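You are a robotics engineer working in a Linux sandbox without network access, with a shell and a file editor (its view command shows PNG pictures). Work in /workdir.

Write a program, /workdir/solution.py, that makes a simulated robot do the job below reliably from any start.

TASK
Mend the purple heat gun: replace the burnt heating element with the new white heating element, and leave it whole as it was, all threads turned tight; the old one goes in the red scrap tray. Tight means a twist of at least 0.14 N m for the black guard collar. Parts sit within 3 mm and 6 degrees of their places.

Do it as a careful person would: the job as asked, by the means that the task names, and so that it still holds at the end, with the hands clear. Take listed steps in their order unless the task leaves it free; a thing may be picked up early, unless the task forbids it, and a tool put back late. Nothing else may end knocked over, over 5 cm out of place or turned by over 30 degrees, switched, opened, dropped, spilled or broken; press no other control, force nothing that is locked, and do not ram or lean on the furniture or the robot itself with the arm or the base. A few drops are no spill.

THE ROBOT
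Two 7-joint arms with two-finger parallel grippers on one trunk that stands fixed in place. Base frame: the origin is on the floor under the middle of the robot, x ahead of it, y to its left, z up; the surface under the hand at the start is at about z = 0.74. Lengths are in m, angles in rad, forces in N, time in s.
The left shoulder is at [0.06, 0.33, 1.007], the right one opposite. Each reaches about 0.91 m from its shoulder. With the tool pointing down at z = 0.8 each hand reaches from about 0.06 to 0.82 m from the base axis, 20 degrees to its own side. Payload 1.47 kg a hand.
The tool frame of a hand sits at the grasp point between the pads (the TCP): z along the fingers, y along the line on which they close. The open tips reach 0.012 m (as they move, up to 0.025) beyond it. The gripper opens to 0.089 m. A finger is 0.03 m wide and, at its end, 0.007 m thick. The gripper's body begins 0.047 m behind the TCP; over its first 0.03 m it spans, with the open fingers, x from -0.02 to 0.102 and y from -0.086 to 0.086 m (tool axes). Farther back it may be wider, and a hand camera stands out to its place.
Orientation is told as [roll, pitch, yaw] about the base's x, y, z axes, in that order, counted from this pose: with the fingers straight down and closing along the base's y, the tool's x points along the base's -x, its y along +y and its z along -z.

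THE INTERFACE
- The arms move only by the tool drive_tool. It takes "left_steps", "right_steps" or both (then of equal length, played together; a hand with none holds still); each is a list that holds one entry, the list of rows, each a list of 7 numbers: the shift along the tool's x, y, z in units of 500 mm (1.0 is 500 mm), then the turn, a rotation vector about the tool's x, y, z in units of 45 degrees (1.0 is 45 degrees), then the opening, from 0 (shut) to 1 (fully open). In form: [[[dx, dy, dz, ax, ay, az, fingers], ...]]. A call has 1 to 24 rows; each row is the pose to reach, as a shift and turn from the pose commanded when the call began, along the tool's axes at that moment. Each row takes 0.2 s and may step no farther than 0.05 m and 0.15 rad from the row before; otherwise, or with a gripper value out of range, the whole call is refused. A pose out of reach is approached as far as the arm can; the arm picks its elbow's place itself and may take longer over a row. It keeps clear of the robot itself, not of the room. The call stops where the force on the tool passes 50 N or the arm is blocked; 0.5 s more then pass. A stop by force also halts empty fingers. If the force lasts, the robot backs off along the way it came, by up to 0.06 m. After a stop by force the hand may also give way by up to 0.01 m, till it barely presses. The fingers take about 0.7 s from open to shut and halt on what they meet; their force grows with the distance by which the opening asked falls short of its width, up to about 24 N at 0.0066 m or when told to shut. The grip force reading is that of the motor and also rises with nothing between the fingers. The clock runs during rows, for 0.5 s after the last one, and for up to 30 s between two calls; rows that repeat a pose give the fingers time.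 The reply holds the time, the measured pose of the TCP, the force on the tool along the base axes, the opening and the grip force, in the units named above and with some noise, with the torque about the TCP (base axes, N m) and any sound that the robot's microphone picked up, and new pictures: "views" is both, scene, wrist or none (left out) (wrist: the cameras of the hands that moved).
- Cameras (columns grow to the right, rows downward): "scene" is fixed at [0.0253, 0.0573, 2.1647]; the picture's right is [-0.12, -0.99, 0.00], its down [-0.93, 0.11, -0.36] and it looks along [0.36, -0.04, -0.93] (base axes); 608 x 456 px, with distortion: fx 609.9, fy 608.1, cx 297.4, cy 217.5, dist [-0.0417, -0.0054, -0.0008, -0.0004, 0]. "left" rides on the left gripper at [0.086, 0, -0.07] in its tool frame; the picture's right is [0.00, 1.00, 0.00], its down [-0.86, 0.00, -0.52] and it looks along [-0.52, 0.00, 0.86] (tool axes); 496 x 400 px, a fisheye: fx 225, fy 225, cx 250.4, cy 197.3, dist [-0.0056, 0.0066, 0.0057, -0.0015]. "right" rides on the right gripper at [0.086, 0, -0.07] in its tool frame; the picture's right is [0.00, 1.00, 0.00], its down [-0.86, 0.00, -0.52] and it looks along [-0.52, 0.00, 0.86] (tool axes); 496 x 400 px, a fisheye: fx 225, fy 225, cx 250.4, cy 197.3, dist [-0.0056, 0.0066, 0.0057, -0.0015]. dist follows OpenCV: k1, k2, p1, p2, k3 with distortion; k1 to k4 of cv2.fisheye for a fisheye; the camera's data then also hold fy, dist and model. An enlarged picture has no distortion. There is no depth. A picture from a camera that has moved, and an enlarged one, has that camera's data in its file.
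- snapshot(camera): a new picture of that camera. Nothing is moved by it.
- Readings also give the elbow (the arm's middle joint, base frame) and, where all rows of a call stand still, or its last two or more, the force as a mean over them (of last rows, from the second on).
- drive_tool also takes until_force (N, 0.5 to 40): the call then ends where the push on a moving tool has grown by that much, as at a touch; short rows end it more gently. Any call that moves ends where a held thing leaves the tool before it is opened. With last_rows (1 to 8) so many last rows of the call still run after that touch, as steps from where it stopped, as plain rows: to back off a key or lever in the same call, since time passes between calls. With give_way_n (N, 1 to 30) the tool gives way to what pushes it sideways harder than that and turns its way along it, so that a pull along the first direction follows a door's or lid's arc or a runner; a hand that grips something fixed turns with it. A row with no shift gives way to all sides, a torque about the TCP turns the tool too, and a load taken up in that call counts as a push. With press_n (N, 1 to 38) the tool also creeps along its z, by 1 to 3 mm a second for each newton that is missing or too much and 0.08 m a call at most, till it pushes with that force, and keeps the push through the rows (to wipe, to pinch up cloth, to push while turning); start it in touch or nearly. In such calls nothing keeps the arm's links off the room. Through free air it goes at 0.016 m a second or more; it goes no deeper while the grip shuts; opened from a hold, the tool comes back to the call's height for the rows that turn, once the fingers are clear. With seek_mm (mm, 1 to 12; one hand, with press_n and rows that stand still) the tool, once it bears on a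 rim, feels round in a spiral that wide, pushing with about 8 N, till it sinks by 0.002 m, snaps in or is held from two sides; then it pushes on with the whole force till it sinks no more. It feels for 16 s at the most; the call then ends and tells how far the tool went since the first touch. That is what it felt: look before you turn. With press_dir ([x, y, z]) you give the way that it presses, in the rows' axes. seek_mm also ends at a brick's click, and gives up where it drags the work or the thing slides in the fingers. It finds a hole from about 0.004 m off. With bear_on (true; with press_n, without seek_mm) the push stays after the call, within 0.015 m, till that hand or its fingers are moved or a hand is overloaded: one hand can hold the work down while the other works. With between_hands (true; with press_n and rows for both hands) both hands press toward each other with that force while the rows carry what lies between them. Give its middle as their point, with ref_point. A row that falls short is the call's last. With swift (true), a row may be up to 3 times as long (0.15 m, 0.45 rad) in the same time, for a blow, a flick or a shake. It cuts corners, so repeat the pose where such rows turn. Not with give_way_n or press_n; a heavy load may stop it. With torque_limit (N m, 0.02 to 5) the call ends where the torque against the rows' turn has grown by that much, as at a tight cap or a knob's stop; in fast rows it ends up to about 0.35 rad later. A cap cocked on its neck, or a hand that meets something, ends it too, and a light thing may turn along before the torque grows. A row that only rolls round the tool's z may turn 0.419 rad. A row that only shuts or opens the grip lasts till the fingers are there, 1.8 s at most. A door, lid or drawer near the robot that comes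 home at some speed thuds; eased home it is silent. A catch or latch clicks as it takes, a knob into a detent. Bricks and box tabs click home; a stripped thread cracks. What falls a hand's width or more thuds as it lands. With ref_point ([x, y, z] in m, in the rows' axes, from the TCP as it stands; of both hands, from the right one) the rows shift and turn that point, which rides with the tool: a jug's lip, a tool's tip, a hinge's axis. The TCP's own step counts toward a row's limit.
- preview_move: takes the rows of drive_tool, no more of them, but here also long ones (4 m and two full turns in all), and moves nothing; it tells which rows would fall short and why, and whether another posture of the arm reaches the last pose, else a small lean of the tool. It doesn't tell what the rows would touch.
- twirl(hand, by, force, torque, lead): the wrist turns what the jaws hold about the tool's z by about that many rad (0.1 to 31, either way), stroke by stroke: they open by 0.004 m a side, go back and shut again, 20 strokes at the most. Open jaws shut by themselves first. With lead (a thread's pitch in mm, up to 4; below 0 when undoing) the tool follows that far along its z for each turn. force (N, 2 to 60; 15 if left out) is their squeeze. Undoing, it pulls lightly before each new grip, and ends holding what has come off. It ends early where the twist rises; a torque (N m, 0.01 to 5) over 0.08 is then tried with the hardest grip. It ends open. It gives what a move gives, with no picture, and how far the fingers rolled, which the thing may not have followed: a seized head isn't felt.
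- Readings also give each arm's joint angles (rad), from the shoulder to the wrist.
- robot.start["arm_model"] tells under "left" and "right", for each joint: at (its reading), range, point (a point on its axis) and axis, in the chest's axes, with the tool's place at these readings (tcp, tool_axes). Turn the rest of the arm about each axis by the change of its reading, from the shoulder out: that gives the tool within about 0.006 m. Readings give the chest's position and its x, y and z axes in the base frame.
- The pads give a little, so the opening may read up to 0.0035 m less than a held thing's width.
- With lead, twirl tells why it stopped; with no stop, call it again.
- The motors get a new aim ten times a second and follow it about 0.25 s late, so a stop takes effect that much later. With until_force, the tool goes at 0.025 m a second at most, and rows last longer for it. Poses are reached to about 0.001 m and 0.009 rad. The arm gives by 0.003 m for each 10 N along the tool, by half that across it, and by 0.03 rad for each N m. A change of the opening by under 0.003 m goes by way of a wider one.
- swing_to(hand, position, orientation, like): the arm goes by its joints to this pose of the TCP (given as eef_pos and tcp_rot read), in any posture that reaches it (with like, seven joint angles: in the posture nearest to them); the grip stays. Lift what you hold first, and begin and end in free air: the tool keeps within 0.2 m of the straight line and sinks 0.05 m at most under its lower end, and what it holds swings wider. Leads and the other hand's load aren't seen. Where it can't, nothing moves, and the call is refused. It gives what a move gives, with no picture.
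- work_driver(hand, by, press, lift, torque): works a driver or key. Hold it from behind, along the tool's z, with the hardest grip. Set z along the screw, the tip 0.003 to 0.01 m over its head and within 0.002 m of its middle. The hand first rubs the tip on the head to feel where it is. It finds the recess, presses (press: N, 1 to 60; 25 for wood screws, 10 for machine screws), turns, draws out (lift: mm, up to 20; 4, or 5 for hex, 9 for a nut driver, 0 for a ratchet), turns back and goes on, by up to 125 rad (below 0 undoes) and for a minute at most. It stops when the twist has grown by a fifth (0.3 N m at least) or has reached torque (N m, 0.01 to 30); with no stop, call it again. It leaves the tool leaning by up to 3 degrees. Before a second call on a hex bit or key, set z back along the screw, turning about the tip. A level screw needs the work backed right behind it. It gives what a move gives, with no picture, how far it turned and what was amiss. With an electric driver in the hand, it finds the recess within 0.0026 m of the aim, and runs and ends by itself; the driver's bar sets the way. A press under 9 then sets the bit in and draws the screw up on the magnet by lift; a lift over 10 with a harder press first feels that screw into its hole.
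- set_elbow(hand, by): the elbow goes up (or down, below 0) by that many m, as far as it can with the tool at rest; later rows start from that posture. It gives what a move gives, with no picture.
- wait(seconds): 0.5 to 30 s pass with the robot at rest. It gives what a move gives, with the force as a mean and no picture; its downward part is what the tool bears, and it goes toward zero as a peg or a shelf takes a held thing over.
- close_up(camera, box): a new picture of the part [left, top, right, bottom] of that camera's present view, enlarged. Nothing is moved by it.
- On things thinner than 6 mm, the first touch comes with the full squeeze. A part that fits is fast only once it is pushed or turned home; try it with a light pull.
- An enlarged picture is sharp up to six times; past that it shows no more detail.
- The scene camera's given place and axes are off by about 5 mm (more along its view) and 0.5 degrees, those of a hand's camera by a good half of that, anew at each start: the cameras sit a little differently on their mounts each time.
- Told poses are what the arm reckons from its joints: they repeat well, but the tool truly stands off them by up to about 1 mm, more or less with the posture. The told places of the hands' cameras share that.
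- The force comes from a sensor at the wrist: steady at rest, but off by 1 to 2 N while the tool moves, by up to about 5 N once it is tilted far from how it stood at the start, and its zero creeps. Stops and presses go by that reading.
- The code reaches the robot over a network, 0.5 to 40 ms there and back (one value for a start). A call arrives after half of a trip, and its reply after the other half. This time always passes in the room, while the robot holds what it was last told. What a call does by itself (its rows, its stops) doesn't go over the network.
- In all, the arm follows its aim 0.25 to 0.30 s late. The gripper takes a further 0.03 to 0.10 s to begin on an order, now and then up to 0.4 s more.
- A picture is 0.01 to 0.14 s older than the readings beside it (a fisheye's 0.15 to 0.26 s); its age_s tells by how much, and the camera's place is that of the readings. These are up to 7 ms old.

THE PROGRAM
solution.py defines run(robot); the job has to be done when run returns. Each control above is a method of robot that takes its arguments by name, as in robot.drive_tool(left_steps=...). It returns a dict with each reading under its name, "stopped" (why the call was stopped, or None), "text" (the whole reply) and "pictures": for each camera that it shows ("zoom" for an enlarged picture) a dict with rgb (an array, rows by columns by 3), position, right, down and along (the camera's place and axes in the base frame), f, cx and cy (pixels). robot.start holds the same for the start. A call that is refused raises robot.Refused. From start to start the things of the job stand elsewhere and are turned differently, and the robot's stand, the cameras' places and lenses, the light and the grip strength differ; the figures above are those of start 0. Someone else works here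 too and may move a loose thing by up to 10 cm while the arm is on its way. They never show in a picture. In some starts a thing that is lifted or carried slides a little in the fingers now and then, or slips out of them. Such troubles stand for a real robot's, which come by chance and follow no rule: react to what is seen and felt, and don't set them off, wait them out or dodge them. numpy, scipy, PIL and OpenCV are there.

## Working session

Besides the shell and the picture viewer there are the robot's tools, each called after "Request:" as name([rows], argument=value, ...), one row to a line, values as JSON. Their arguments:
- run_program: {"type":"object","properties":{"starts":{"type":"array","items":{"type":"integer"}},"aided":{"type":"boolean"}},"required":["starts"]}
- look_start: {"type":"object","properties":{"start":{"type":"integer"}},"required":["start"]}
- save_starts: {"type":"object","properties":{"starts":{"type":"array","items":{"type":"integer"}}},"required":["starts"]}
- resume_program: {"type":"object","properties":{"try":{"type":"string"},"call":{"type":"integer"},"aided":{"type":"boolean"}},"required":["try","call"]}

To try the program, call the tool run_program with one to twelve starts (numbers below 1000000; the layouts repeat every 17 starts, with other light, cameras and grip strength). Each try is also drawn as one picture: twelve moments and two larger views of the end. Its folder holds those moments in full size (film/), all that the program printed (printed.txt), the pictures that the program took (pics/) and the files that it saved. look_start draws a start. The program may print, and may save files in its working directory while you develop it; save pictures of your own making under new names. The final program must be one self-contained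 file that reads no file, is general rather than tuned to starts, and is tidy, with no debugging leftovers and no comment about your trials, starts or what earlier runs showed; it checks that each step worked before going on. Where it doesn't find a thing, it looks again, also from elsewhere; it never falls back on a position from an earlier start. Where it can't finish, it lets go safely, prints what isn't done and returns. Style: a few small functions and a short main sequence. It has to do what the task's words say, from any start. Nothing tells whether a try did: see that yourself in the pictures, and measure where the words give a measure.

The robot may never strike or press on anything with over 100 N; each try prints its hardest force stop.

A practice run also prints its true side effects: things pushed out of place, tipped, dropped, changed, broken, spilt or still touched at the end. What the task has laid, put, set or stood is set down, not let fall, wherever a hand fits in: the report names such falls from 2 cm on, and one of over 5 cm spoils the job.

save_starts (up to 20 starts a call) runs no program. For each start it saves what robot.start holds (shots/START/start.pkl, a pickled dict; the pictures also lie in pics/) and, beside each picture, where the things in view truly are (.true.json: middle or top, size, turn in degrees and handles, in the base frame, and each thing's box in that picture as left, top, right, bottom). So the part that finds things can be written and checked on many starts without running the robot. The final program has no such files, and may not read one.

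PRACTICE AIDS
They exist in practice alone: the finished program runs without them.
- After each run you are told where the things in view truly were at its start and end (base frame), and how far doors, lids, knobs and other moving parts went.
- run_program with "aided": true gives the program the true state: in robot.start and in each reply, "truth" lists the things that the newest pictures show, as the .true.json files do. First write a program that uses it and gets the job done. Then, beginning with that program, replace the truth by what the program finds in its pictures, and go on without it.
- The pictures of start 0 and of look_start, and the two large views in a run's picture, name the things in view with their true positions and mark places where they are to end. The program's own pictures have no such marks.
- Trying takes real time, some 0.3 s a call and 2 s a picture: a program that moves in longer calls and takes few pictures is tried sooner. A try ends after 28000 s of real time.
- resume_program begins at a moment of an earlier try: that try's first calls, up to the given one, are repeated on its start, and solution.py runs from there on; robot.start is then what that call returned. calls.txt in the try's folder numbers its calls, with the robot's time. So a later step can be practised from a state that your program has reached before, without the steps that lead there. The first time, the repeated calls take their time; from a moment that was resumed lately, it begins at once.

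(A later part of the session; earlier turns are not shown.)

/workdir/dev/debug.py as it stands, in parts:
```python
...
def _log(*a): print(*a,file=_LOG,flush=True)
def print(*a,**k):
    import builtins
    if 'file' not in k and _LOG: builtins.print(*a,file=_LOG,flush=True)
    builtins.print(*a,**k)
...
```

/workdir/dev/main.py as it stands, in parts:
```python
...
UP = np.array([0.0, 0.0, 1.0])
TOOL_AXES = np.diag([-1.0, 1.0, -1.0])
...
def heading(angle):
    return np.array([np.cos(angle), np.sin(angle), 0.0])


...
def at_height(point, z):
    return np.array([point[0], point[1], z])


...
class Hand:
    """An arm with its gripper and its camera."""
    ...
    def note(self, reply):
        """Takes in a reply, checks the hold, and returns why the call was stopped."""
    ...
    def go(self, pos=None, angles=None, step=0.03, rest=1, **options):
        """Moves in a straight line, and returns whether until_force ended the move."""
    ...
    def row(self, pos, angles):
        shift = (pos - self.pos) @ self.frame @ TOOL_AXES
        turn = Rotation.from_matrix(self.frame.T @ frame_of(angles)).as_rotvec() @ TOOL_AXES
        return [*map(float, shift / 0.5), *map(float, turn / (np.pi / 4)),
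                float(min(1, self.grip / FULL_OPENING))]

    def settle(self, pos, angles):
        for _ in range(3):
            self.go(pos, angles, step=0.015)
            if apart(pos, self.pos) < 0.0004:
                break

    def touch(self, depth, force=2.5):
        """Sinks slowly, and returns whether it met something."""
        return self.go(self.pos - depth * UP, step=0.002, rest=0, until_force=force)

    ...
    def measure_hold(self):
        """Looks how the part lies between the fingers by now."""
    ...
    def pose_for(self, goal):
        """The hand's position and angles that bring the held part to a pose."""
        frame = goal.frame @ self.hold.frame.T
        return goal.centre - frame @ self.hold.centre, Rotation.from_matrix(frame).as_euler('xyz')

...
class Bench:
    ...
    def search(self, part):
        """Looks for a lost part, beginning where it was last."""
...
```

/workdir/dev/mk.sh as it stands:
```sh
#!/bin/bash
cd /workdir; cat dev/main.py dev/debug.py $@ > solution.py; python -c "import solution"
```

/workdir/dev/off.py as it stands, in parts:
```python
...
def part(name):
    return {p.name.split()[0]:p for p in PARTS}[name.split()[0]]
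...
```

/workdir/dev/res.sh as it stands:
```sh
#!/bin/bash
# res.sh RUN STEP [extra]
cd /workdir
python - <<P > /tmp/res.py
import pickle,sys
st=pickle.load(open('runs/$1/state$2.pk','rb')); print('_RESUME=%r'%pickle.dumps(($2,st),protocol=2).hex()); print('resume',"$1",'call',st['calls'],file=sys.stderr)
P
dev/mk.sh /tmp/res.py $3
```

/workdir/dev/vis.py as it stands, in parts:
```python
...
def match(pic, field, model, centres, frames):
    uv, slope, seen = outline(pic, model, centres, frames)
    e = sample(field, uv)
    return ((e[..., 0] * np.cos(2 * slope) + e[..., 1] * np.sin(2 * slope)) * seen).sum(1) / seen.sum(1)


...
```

```bash
cd /workdir; cat > dev/x_sp.py <<'E'

def _insert(self, goal, entry):
    r=self.robot; side=self.side
    self.measure_hold(); pos,angles=self.pose_for(goal)
    self.settle(pos+(entry+0.003)*UP,angles); tube=self.part.name=='tube'
    h=0.0037 if tube else 0.0585
    if tube: self.touch(self.pos[2]-pos[2]-0.007,3.5)
    def spiral(mid,variant,angles):
        z0=self.pos[2]; s=np.arange(1,61)*0.0003; rad=np.sqrt(s*0.00045/np.pi); ang=2*np.pi*rad/0.00045
        pts=[mid+a*heading(b) for a,b in zip(rad,ang)]; trace=[]
        for k in range(0,60,6):
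            down=(-UP@self.frame@TOOL_AXES).tolist()
            if variant=='B': rows=[self.row(at_height(p,z0-0.0009),angles) for p in pts[k:k+6]]; o={}
            else: rows=[self.row(at_height(p,self.pos[2]),angles) for p in pts[k:k+6]]; o=dict(press_n=variant,press_dir=down)
            w=r.drive_tool(**{side+'_steps':[rows]},**o); st=self.note(w)
            trace.append('%.1f,%.1f,%.1f F%s'%(*((self.pos-at_height(mid,z0))*1000),w[side+'_contact_force']))
            if self.pos[2]<z0-(0.0007 if variant=='B' else 0.0015): break
        _log('      ',' | '.join(trace)); return k//6+1
    for variant in (2,3,'B'):
        for o in ([(0.8,0),(-0.8,0),(0,0.8),(0,-0.8),(0.6,0.6)] if tube else [(1.3,0),(-1.5,0),(0,1.4),(0,-1.5)]):
            mid=pos+np.array([*o,0])/1000; self.settle(mid+(h+0.003)*UP,angles); t=self.reply['time_s']
            self.go(self.pos-0.007*UP,step=0.002,rest=0,until_force=3.5); z=self.pos[2]-pos[2]; n=0
            if z>h-0.0015: n=spiral(mid,variant,angles); self.go(self.pos-0.005*UP,step=0.002,rest=0,until_force=3.5)
            _log('Q',self.part.name,variant,o,'calls',n,((self.pos-pos)*1000).round(1),'IN' if self.pos[2]-pos[2]<h-0.002 else 'OUT',self.sounds[-2:],'%.0fs'%(self.reply['time_s']-t))
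            if not tube and self.pos[2]<pos[2]+0.056 and variant==2 and o[0]:
                self.go(at_height(self.pos,pos[2]-0.003),step=0.002,rest=0,until_force=3.5); z=self.pos[2]-pos[2]; n=0
                if z>0.002: n=spiral(self.pos.copy(),variant,angles); self.go(self.pos-0.007*UP,step=0.002,rest=0,until_force=3.5)
                _log('Q2',z,n,((self.pos-pos)*1000).round(1))
            self.go(at_height(self.pos,pos[2]+h+0.003),step=0.004,rest=0)
        self.measure_hold(); pos,angles=self.pose_for(goal)
    self.go(self.pos+0.01*UP)
    if not tube: raise SystemExit
    _ins(self,goal,entry); self.sounds.append('snap')
_ins=Hand.insert; Hand.insert=_insert
E
dev/res.sh 022_start33 6 dev/x_sp.py
```

```text
resume 022_start33 call 198
```

Request:
resume_program(try="022_start33", call=198, aided=true)

```text
start 33: the program ran to its end; ended at 855 s after 321 calls; force stops 0; side effects: hg collar is still touched; picture: runs/025_start33/film.png
truly, at the start (base frame, m): steel nozzle tube middle [0.645, -0.03, 0.899], turned -90.0 degrees; white heating element middle [0.592, 0.27, 0.753], turned -44.0 degrees; black guard collar middle [0.645, -0.03, 0.87], turned -90.0 degrees; burnt heating element middle [0.645, -0.03, 0.89], turned -90.0 degrees; red scrap tray top [0.635, -0.325, 0.744], turned -90.0 degrees; purple heat gun middle [0.645, -0.087, 0.81], turned -90.0 degrees
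truly, at the end (base frame, m): steel nozzle tube middle [0.644, -0.03, 0.899], turned -109.0 degrees; white heating element middle [0.644, -0.031, 0.89], turned 90.0 degrees; black guard collar middle [0.642, -0.032, 0.947], turned -112.0 degrees; burnt heating element middle [0.635, -0.316, 0.757], turned -179.0 degrees; red scrap tray top [0.635, -0.325, 0.744], turned -90.0 degrees; purple heat gun middle [0.644, -0.087, 0.81], turned -90.0 degrees; spares block middle [0.635, 0.18, 0.749], turned -90.0 degrees; heat gun leaflet middle [0.863, 0.13, 0.873], turned -92.0 degrees; red scrap tray middle [0.635, -0.325, 0.757], turned -90.0 degrees
```

```bash
cd /workdir; grep -v "travel\|chest" runs/025_start33/log.txt | cut -c1-420
```

```text
== step 6 put the tube back call 202 t 380.7
001 t383 r white  0.84 [0.6461, -0.0317, 0.8895] d[-0.4 -1.2  0. ] [-0.  0.  0.] err [ 1.1 -1.7 -0.5] tilt 0 yaw 90.0 | 1s sight<put_on<refit_tube
002 t391 r tube 1.67 [0.4768, 0.0005, 0.7724] d[-0.   0.2 -2.6] [-0.  0.  0.] err [ 0.8 -0.5 -0.6] tilt 0 yaw -88.0 | 1s confirm<pick<fetch<put_on<refit_tube
   grasp r tube [0.4768, 0.0005, 0.7894] [0.   0.   0.07] open 0.0328 load 0.8 room 0.0200 clutter 0
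003 t405 r tube 1.62 [0.6464, -0.0317, 0.969] d[ 0.2 -0.1  0.6] [-0.   0.2  0. ] err [ 1.4 -0.7 -0. ] tilt 0 yaw -99.0 | 1s measure_hold<put_on<refit_tube
   aim [0.6461, -0.0319, 0.915] [ 0.003 -0.001 -0.128]
   touch False r [0.6466, -0.0321, 0.9217] open 0.0328 put_on<refit_tube
       0.0,0.1,0.0 F[-0.4, -1.0, 2.0] | -0.3,0.0,0.0 F[0.5, 0.8, 1.4] | -0.4,-0.5,0.0 F[-1.3, 0.3, 2.3] | 0.8,1.2,0.0 F[0.8, -0.6, 1.5] | -0.8,0.5,-3.8 F[1.3, 1.9, 0.8]
Q tube 2 (0.8, 0) calls 5 [0.1 0.5 0.1] IN ['snap'] 12s
       -0.1,0.2,0.1 F[-0.4, -0.5, 1.3] | -0.9,0.2,0.0 F[0.5, 0.8, 1.6] | 0.3,-0.9,0.2 F[-0.7, 0.1, 0.1] | 1.3,0.7,0.0 F[0.8, -0.6, 1.3] | -1.5,0.9,-3.6 F[1.9, -0.4, 1.8]
Q tube 2 (-0.8, 0) calls 5 [-1.9  0.9  0.2] IN ['snap'] 12s
Q tube 2 (0, 0.8) calls 0 [-0.1  1.3  0.2] IN ['snap'] 1s
       0.0,0.2,0.0 F[-1.1, -0.8, 2.3] | -0.2,0.0,0.0 F[1.1, 1.3, 1.3] | -0.3,-0.3,0.2 F[-1.4, 0.4, 2.9] | 0.5,0.5,0.1 F[0.5, -0.6, 1.1] | -0.6,0.5,-3.8 F[1.8, 1.5, 1.0]
Q tube 2 (0, -0.8) calls 5 [-0.4 -0.3 -0. ] IN ['snap'] 12s
       0.0,0.1,0.1 F[-0.5, -0.5, 2.2] | -0.1,0.1,0.1 F[0.0, 0.0, 1.5] | 0.0,-0.6,-3.8 F[-1.4, 0.8, -0.4]
Q tube 2 (0.6, 0.6) calls 3 [ 0.3  0.  -0.1] IN ['snap'] 8s
004 t478 r tube 1.49 [0.6476, -0.0323, 0.9058] d[ 0.3 -0.2 -0.1] [ 0.   0.6 -0. ] err [ 1.6 -0.3 -0.2] tilt 0 yaw -99.0 | 1s measure_hold<put_on<refit_tube
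   aim [0.6456, -0.0317, 0.9152] [ 0.003 -0.012 -0.128]
       0.6,-0.2,-2.9 F[-1.5, -1.2, 2.9]
Q tube 3 (0.8, 0) calls 1 [ 1.2 -0.1 -0.1] IN ['snap'] 4s
       0.3,-0.4,0.0 F[-1.4, -0.5, 2.9] | -0.2,0.2,-4.2 F[0.5, -0.4, 4.0]
Q tube 3 (-0.8, 0) calls 2 [-0.9  0.3 -0.3] IN ['snap'] 6s
Q tube 3 (0, 0.8) calls 0 [-0.2  0.4 -0.2] IN ['snap'] 1s
       0.3,0.7,-3.7 F[-1.5, -0.7, 3.3]
Q tube 3 (0, -0.8) calls 1 [ 0.4 -0.1 -0.2] IN ['snap'] 4s
       0.0,0.3,-0.1 F[-0.6, -0.2, 2.3] | 0.0,-0.2,0.0 F[0.9, -0.4, 2.2] | 0.3,-0.8,-3.9 F[-1.5, -0.5, 3.4]
Q tube 3 (0.6, 0.6) calls 3 [ 1.2 -0.  -0.2] IN ['snap'] 8s
005 t517 r tube 1.49 [0.6468, -0.0322, 0.9056] d[-0.4 -0.2  0.2] [-0.1  0.3 -0. ] err [ 1.8 -1.2 -0.4] tilt 1 yaw -99.0 | 1s measure_hold<put_on<refit_tube
   aim [0.6459, -0.0315, 0.915] [ 0.003 -0.016 -0.128]
       -0.2,-0.1,0.1 F[0.2, 0.1, 1.9] | 0.1,0.1,0.0 F[1.2, -0.3, 3.1] | 0.4,-0.2,-2.7 F[-1.1, 0.2, -1.2]
Q tube B (0.8, 0) calls 3 [ 0.7 -0.   0.1] IN ['snap'] 8s
Q tube B (-0.8, 0) calls 0 [-0.9 -0.   0. ] IN ['snap'] 2s
       0.2,0.2,0.0 F[-0.3, -0.4, 1.7] | 0.0,-0.0,0.0 F[-0.5, -0.8, 3.4] | -0.2,0.1,-0.1 F[-1.7, -0.3, 4.9] | 1.1,-0.1,0.0 F[0.7, -0.8, 4.2] | 0.2,0.2,0.2 F[2.1, -1.0, 5.2] | -1.0,-0.2,-0.1 F[-0.2, 0.3, 6.6] | 0.0,0.2,-0.1 F[-2.6, -0.1, 7.9] | 0.7,-0.7,-5.4 F[-2.0, -1.3, 3.1]
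Q tube B (0, 0.8) calls 8 [ 0.5 -0.  -1.7] IN ['snap'] 17s
Q tube B (0, -0.8) calls 0 [ 0.  -1.1  2.1] OUT ['snap'] 1s
Q tube B (0.6, 0.6) calls 0 [0.6 1.  2.1] OUT ['snap'] 1s
006 t562 r tube 1.39 [0.6467, -0.0308, 0.9055] d[-0.   0.2  1.6] [-0.1  0.1 -0. ] err [ 1.7 -0.8 -0.5] tilt 0 yaw -100.0 | 1s measure_hold<put_on<refit_tube
   aim [0.6459, -0.0316, 0.9134] [ 0.004 -0.019 -0.128]
007 t564 r tube 1.44 [0.6467, -0.0308, 0.9155] d[ 0.2  0.3 -0. ] [ 0.   0.1 -0. ] err [ 1.7 -0.8 -0.5] tilt 0 yaw -100.0 | 1s measure_hold<insert<put_on<refit_tube
   aim [0.6457, -0.0319, 0.9135] [ 0.003 -0.02  -0.128]
   touch True r [0.6462, -0.0317, 0.9131] open 0.0328 insert<put_on<refit_tube
008 t580 r tube 1.26 [0.6458, -0.0312, 0.8987] d[-0.3  0.5 -0.3] [-0.  0.  0.] err [ 0.8 -0.2 -0.3] tilt 0 yaw -100.0 | 1s sight<refit_tube
== step 7 screw the collar on tight call 342 t 580.4
009 t582 r tube 1.27 [0.6458, -0.0313, 0.8986] d[ 0.  -0.1 -0.4] [-0.  0.  0.] err [ 0.8 -0.3 -0.4] tilt 0 yaw -100.0 | 1s sight<put_on<refit_collar
010 t591 r collar 1.09 [0.476, 0.0898, 0.7558] d[-0.6 -0.2 -1.2] [-0.  0.  0.] err [ 1.  -1.2  0.8] tilt 0 yaw -94.0 | 1s confirm<pick<fetch<put_on<refit_collar
   grasp r collar [0.476, 0.0898, 0.7758] [0.   0.01 0.2 ] open 0.0504 load 0.6 room 0.0200 clutter 0
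011 t604 r collar 0.78 [0.6466, -0.0323, 0.964] d[ 0.5 -0.3 -1.1] [ 0.5  0.7 -0. ] err [ 0.6 -1.3 -0. ] tilt 1 yaw -112.0 | 1s measure_hold<put_on<refit_collar
   aim [0.645, -0.0304, 0.8967] [-0.008 -0.004 -0.132]
       0.1,0.2,0.1 F[-1.0, -0.6, 2.6] | -0.4,0.2,0.1 F[0.5, 0.4, 1.9] | 1.0,-1.0,0.2 F[-1.1, -1.1, 2.4] | 0.2,1.1,0.1 F[-0.1, -1.1, 1.5] | -1.7,0.0,0.4 F[0.2, -0.1, 0.6] | 0.3,-1.4,-3.2 F[0.0, -0.4, -0.8]
Q collar 2 (1.3, 0) calls 6 [ 1.2 -1.3 50.3] IN ['snap', 'snap'] 14s
       0.3,0.0,0.2 F[-2.1, -1.1, 2.5] | -0.2,0.5,0.1 F[-0.3, -0.6, 1.5] | 0.2,-0.2,0.2 F[-2.2, 0.6, 2.2] | 0.0,0.1,0.2 F[-1.8, -0.9, 1.6] | -0.3,0.7,0.1 F[-0.3, -0.8, 1.8] | -0.8,-0.7,-0.1 F[-2.1, 0.8, 2.1] | 0.8,-0.5,0.5 F[-2.2, 1.2, 2.2] | 1.7,0.6,0.6 F[-2.0, -1.7, 2.0] | -1.4,0.9,-2.5 F[0.0, -0.5, -0.9]
Q2 0.0052718557860810256 9 [ 0.5 -1.   0.3]
       -0.8,0.0,-0.3 F[0.0, -0.5, 2.1] | -0.3,0.4,-0.3 F[0.3, -0.7, 0.3] | 1.2,-1.4,-0.1 F[-0.3, -0.5, 1.9] | 0.0,1.3,-0.3 F[0.5, -2.2, 2.0] | -1.3,0.1,-0.1 F[0.1, 0.1, 0.6] | -0.8,-0.5,0.1 F[-0.5, 0.2, 2.0] | 1.8,-0.7,0.2 F[-0.5, -0.2, 2.0] | 0.5,1.1,-0.2 F[0.9, -0.3, 0.7] | -1.7,0.8,-0.1 F[0.9, -0.5, 1.4] | -0.7,-1.0,0.1 F[-0.2, 0.3, 0.7]
Q collar 2 (-1.5, 0) calls 10 [-1.7 -0.8 58.1] OUT ['snap', 'snap'] 21s
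       0.4,0.4,0.0 F[-0.5, -1.3, 2.2] | -0.7,-0.2,0.2 F[0.0, 0.2, 1.1] | 0.7,-0.8,0.1 F[-1.6, -1.1, 2.5] | -0.1,1.8,0.1 F[0.1, -0.9, 1.2] | -1.6,-0.8,0.0 F[0.3, 0.3, 0.1] | -0.3,0.0,0.2 F[-1.5, -0.3, 2.1] | 1.2,-1.1,0.6 F[-1.4, 0.0, 2.1] | 1.8,1.1,0.6 F[-1.3, -1.8, 2.1] | -1.4,1.9,-0.1 F[-0.1, -0.4, 2.0] | -2.0,-0.6,-0.1 F[0.4, 0.3, 1.8]
Q collar 2 (0, 1.4) calls 10 [-1.1  0.3 57.8] OUT ['snap', 'snap'] 20s
Q collar 2 (0, -1.5) calls 0 [ 0.2 -1.2 54.6] IN ['snap', 'snap'] 1s
012 t699 r collar 0.93 [0.646, -0.0322, 0.9366] d[0.1 0.5 0. ] [-0.7  0.3 -0. ] err [ 1.  -1.2 -0.4] tilt 0 yaw -112.0 | 1s measure_hold<put_on<refit_collar
   aim [0.6447, -0.0311, 0.8967] [ 0.004 -0.011 -0.132]
       0.3,-0.2,-0.1 F[0.6, -0.5, 2.3] | -0.3,0.5,0.3 F[1.0, -1.1, 2.9] | 0.4,0.3,-0.1 F[0.2, 0.1, 2.7] | 0.5,0.2,-0.1 F[0.2, -0.4, 2.5] | -1.2,0.0,0.0 F[0.9, -0.1, 2.6] | -0.5,-0.5,0.0 F[0.6, 0.9, 2.4] | 0.3,-0.7,-0.1 F[-1.0, -0.2, 2.8] | 2.1,0.3,0.0 F[-0.3, -1.6, 3.3] | -1.0,1.0,0.0 F[1.0, -0.2, 2.2] | -1.8,0.6,-0.1 F[0.8, 0.1, 2.4]
Q collar 3 (1.3, 0) calls 10 [-0.6  0.8 58.3] OUT ['snap', 'snap'] 21s
Q collar 3 (-1.5, 0) calls 0 [-1.3 -0.5 54.8] IN ['snap', 'snap'] 1s
       0.5,0.0,0.0 F[0.6, -0.7, 2.3] | -0.5,0.0,0.0 F[1.1, -0.8, 2.5] | -0.0,-0.5,0.0 F[0.7, -0.5, 2.4] | 0.5,0.8,-0.3 F[0.7, -0.8, 2.7] | -0.8,0.2,0.1 F[1.3, -0.5, 2.8] | -0.5,-0.5,0.1 F[0.2, 0.4, 2.1] | 1.3,-1.8,-0.2 F[-0.9, -0.9, 2.3] | 1.2,1.0,0.0 F[0.6, -1.6, 2.7] | -0.6,1.9,-0.2 F[1.2, -0.9, 2.3] | -2.6,0.6,-0.3 F[0.6, 0.3, 2.1]
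Q collar 3 (0, 1.4) calls 10 [-2.6  1.8 58.1] OUT ['snap', 'snap'] 20s
       0.2,0.0,0.0 F[0.6, -0.3, 2.9] | -0.8,0.2,-2.0 F[0.1, 0.0, -0.8]
Q collar 3 (0, -1.5) calls 2 [-0.7 -1.2 51.3] IN ['snap', 'snap'] 6s
013 t762 r collar 1.00 [0.645, -0.0325, 0.9379] d[-0.2 -0.1 -0.1] [-0.3  0.3 -0. ] err [ 1.  -0.5 -0.1] tilt 1 yaw -112.0 | 1s measure_hold<put_on<refit_collar
   aim [0.6448, -0.0311, 0.8968] [ 0.008 -0.018 -0.132]
       0.0,-0.1,0.1 F[-0.7, -0.5, 2.7] | 0.2,-0.1,0.2 F[0.2, -0.1, 3.5] | 0.5,-0.5,0.0 F[0.1, 0.2, 4.3] | 0.5,0.2,-0.2 F[-0.8, -2.0, 5.8] | -0.5,0.2,-0.1 F[1.1, -0.9, 6.7] | -0.5,-0.5,0.1 F[0.9, 0.1, 7.5] | 0.3,0.1,0.0 F[-1.6, 0.0, 7.6] | 0.7,0.4,-0.1 F[-2.0, -2.7, 9.4] | 0.3,0.3,-0.1 F[0.9, -1.1, 9.8] | -0.7,-0.1,-0.1 F[1.8, -1.1, 10.3]
Q collar B (1.3, 0) calls 10 [ 1.1 -0.2 58.1] OUT ['snap', 'snap'] 21s
       -0.1,-0.2,0.0 F[0.2, 0.2, 1.9] | -0.1,0.3,0.1 F[0.5, -0.6, 3.2] | 0.1,-0.0,0.0 F[0.0, 0.0, 4.5] | 0.6,0.5,0.0 F[-1.5, -1.4, 6.4] | 0.1,-0.0,0.0 F[1.1, 0.1, 6.4] | -0.4,-0.7,0.0 F[1.8, 0.7, 6.9] | 0.5,-0.4,0.0 F[-0.9, -0.4, 8.4] | -0.1,0.6,-7.5 F[0.4, -0.3, -1.0]
Q collar B (-1.5, 0) calls 8 [-1.3  0.9 45.8] IN ['snap', 'snap'] 17s
       0.4,0.2,0.2 F[-0.2, -1.1, 2.0] | -0.3,-0.2,0.3 F[0.7, -0.3, 2.7] | 0.2,0.2,0.1 F[-0.1, -0.1, 4.1] | 0.5,0.4,0.1 F[-0.5, -1.6, 5.2] | -0.1,-0.0,0.2 F[1.5, -0.3, 6.2] | -0.4,-0.4,0.4 F[1.2, -0.3, 6.7] | 0.3,0.3,0.1 F[-0.8, -0.2, 8.3] | 0.8,0.3,0.1 F[-2.6, -2.3, 11.2] | 0.3,0.5,0.1 F[-0.2, -2.4, 12.5] | -0.9,0.1,0.3 F[3.0, -0.5, 11.5]
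Q collar B (0, 1.4) calls 10 [-0.4  2.  57.8] OUT ['snap', 'snap'] 20s
       -0.4,0.1,0.1 F[0.7, -0.1, 2.0] | -0.4,0.2,0.1 F[0.2, -0.4, 3.2] | 0.6,-0.0,0.1 F[-1.3, -0.5, 4.7] | 0.1,-0.1,0.0 F[-1.1, -1.2, 6.2] | 0.0,0.3,-0.1 F[0.3, -1.4, 6.8] | 0.1,-0.1,-0.2 F[1.0, -0.5, 7.4] | 0.4,-0.0,-0.1 F[-1.3, -0.2, 8.4] | 0.5,0.5,-0.2 F[-2.2, -1.6, 9.6] | -0.4,0.4,0.0 F[1.2, -1.3, 9.6] | -0.4,0.3,0.0 F[2.4, 0.1, 10.3]
Q collar B (0, -1.5) calls 10 [-1.6 -1.8 58. ] OUT ['snap', 'snap'] 21s
014 t853 r collar 0.95 [0.6423, -0.0329, 0.9364] d[ 0.2  0.1 -0. ] [-0.  1. -0.] err [ 1.3 -0.9 -0.6] tilt 1 yaw -112.0 | 1s measure_hold<put_on<refit_collar
   aim [0.6442, -0.0311, 0.8968] [ 0.006 -0.035 -0.132]
```

```bash
cd /workdir; python dev/off.py 3 500 runs/025_start33/011_collar.pkl runs/025_start33/012_collar.pkl runs/022_start39/044_collar.pkl runs/025_start33/008_tube.pkl runs/022_start23/043_tube.pkl runs/022_start23/037_tube.pkl; python - <<'E'
import glob,re,collections
D=collections.defaultdict(list)
for f in glob.glob('/workdir/runs/02[12]_*/log.txt'):
    for l in open(f):
        m=re.match(r'\d+ t\d+ \w (\w+)\s+(\S+) .*\| \d+s (\w+)',l)
        e=re.search(r'err \[(.*?)\]',l)
        if m:
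            good=(max(abs(float(x)) for x in e[1].split())<6) if e else None
            D[m[1],m[3],good].append(float(m[2]))
for k in sorted(D,key=str): v=sorted(D[k]); print(k,len(v),v[:4],v[-3:])
E
```

```text
('burnt', 'confirm', True) 26 [0.93, 0.97, 0.98, 0.98] [1.36, 1.37, 1.37]
('burnt', 'measure_hold', True) 11 [0.84, 0.9, 0.93, 0.95] [1.11, 1.14, 1.15]
('collar', 'confirm', True) 8 [1.15, 1.23, 1.23, 1.27] [1.3, 1.31, 1.33]
('collar', 'fell_back', True) 2 [0.85, 0.94] [0.85, 0.94]
('collar', 'measure_hold', True) 22 [1.01, 1.04, 1.05, 1.06] [1.21, 1.21, 1.22]
('collar', 'refit_collar', True) 9 [0.73, 0.77, 0.78, 0.79] [0.83, 0.84, 0.89]
('socket', 'plug_in', None) 13 [1.7, 1.79, 1.81, 1.82] [1.86, 1.86, 1.88]
('tube', 'calibrate', False) 5 [1.34, 1.52, 1.56, 1.66] [1.56, 1.66, 1.73]
('tube', 'calibrate', True) 130 [1.26, 1.27, 1.31, 1.33] [1.72, 1.72, 1.72]
('tube', 'confirm', False) 2 [0.11, 0.35] [0.11, 0.35]
('tube', 'confirm', True) 29 [1.38, 1.49, 1.51, 1.52] [1.76, 1.81, 1.84]
('tube', 'find_nozzle', True) 12 [1.2, 1.27, 1.27, 1.28] [1.36, 1.44, 1.45]
('tube', 'measure_hold', False) 5 [0.44, 0.48, 0.55, 0.99] [0.55, 0.99, 1.15]
('tube', 'measure_hold', True) 30 [0.63, 0.96, 1.23, 1.36] [1.73, 1.74, 1.76]
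('tube', 'sight', True) 42 [1.33, 1.37, 1.37, 1.38] [1.65, 1.65, 1.66]
('tube', 'spy', False) 11 [0.69, 0.77, 0.79, 0.82] [0.86, 0.88, 0.94]
('tube', 'spy', True) 4 [1.12, 1.29, 1.32, 1.42] [1.29, 1.32, 1.42]
('white', 'confirm', False) 3 [0.11, 0.23, 0.23] [0.11, 0.23, 0.23]
('white', 'confirm', True) 50 [0.83, 0.92, 0.95, 1.01] [1.82, 1.83, 1.87]
('white', 'measure_hold', False) 1 [0.36] [0.36]
('white', 'measure_hold', True) 45 [0.76, 0.76, 0.77, 0.77] [1.4, 1.6, 1.61]
('white', 'sight', True) 14 [0.74, 0.78, 0.8, 0.81] [0.9, 0.94, 0.95]
('white', 'spy', False) 37 [0.11, 0.12, 0.12, 0.13] [0.49, 0.5, 0.5]
('white', 'spy', True) 41 [0.33, 0.61, 0.62, 0.65] [1.68, 1.7, 1.7]
```

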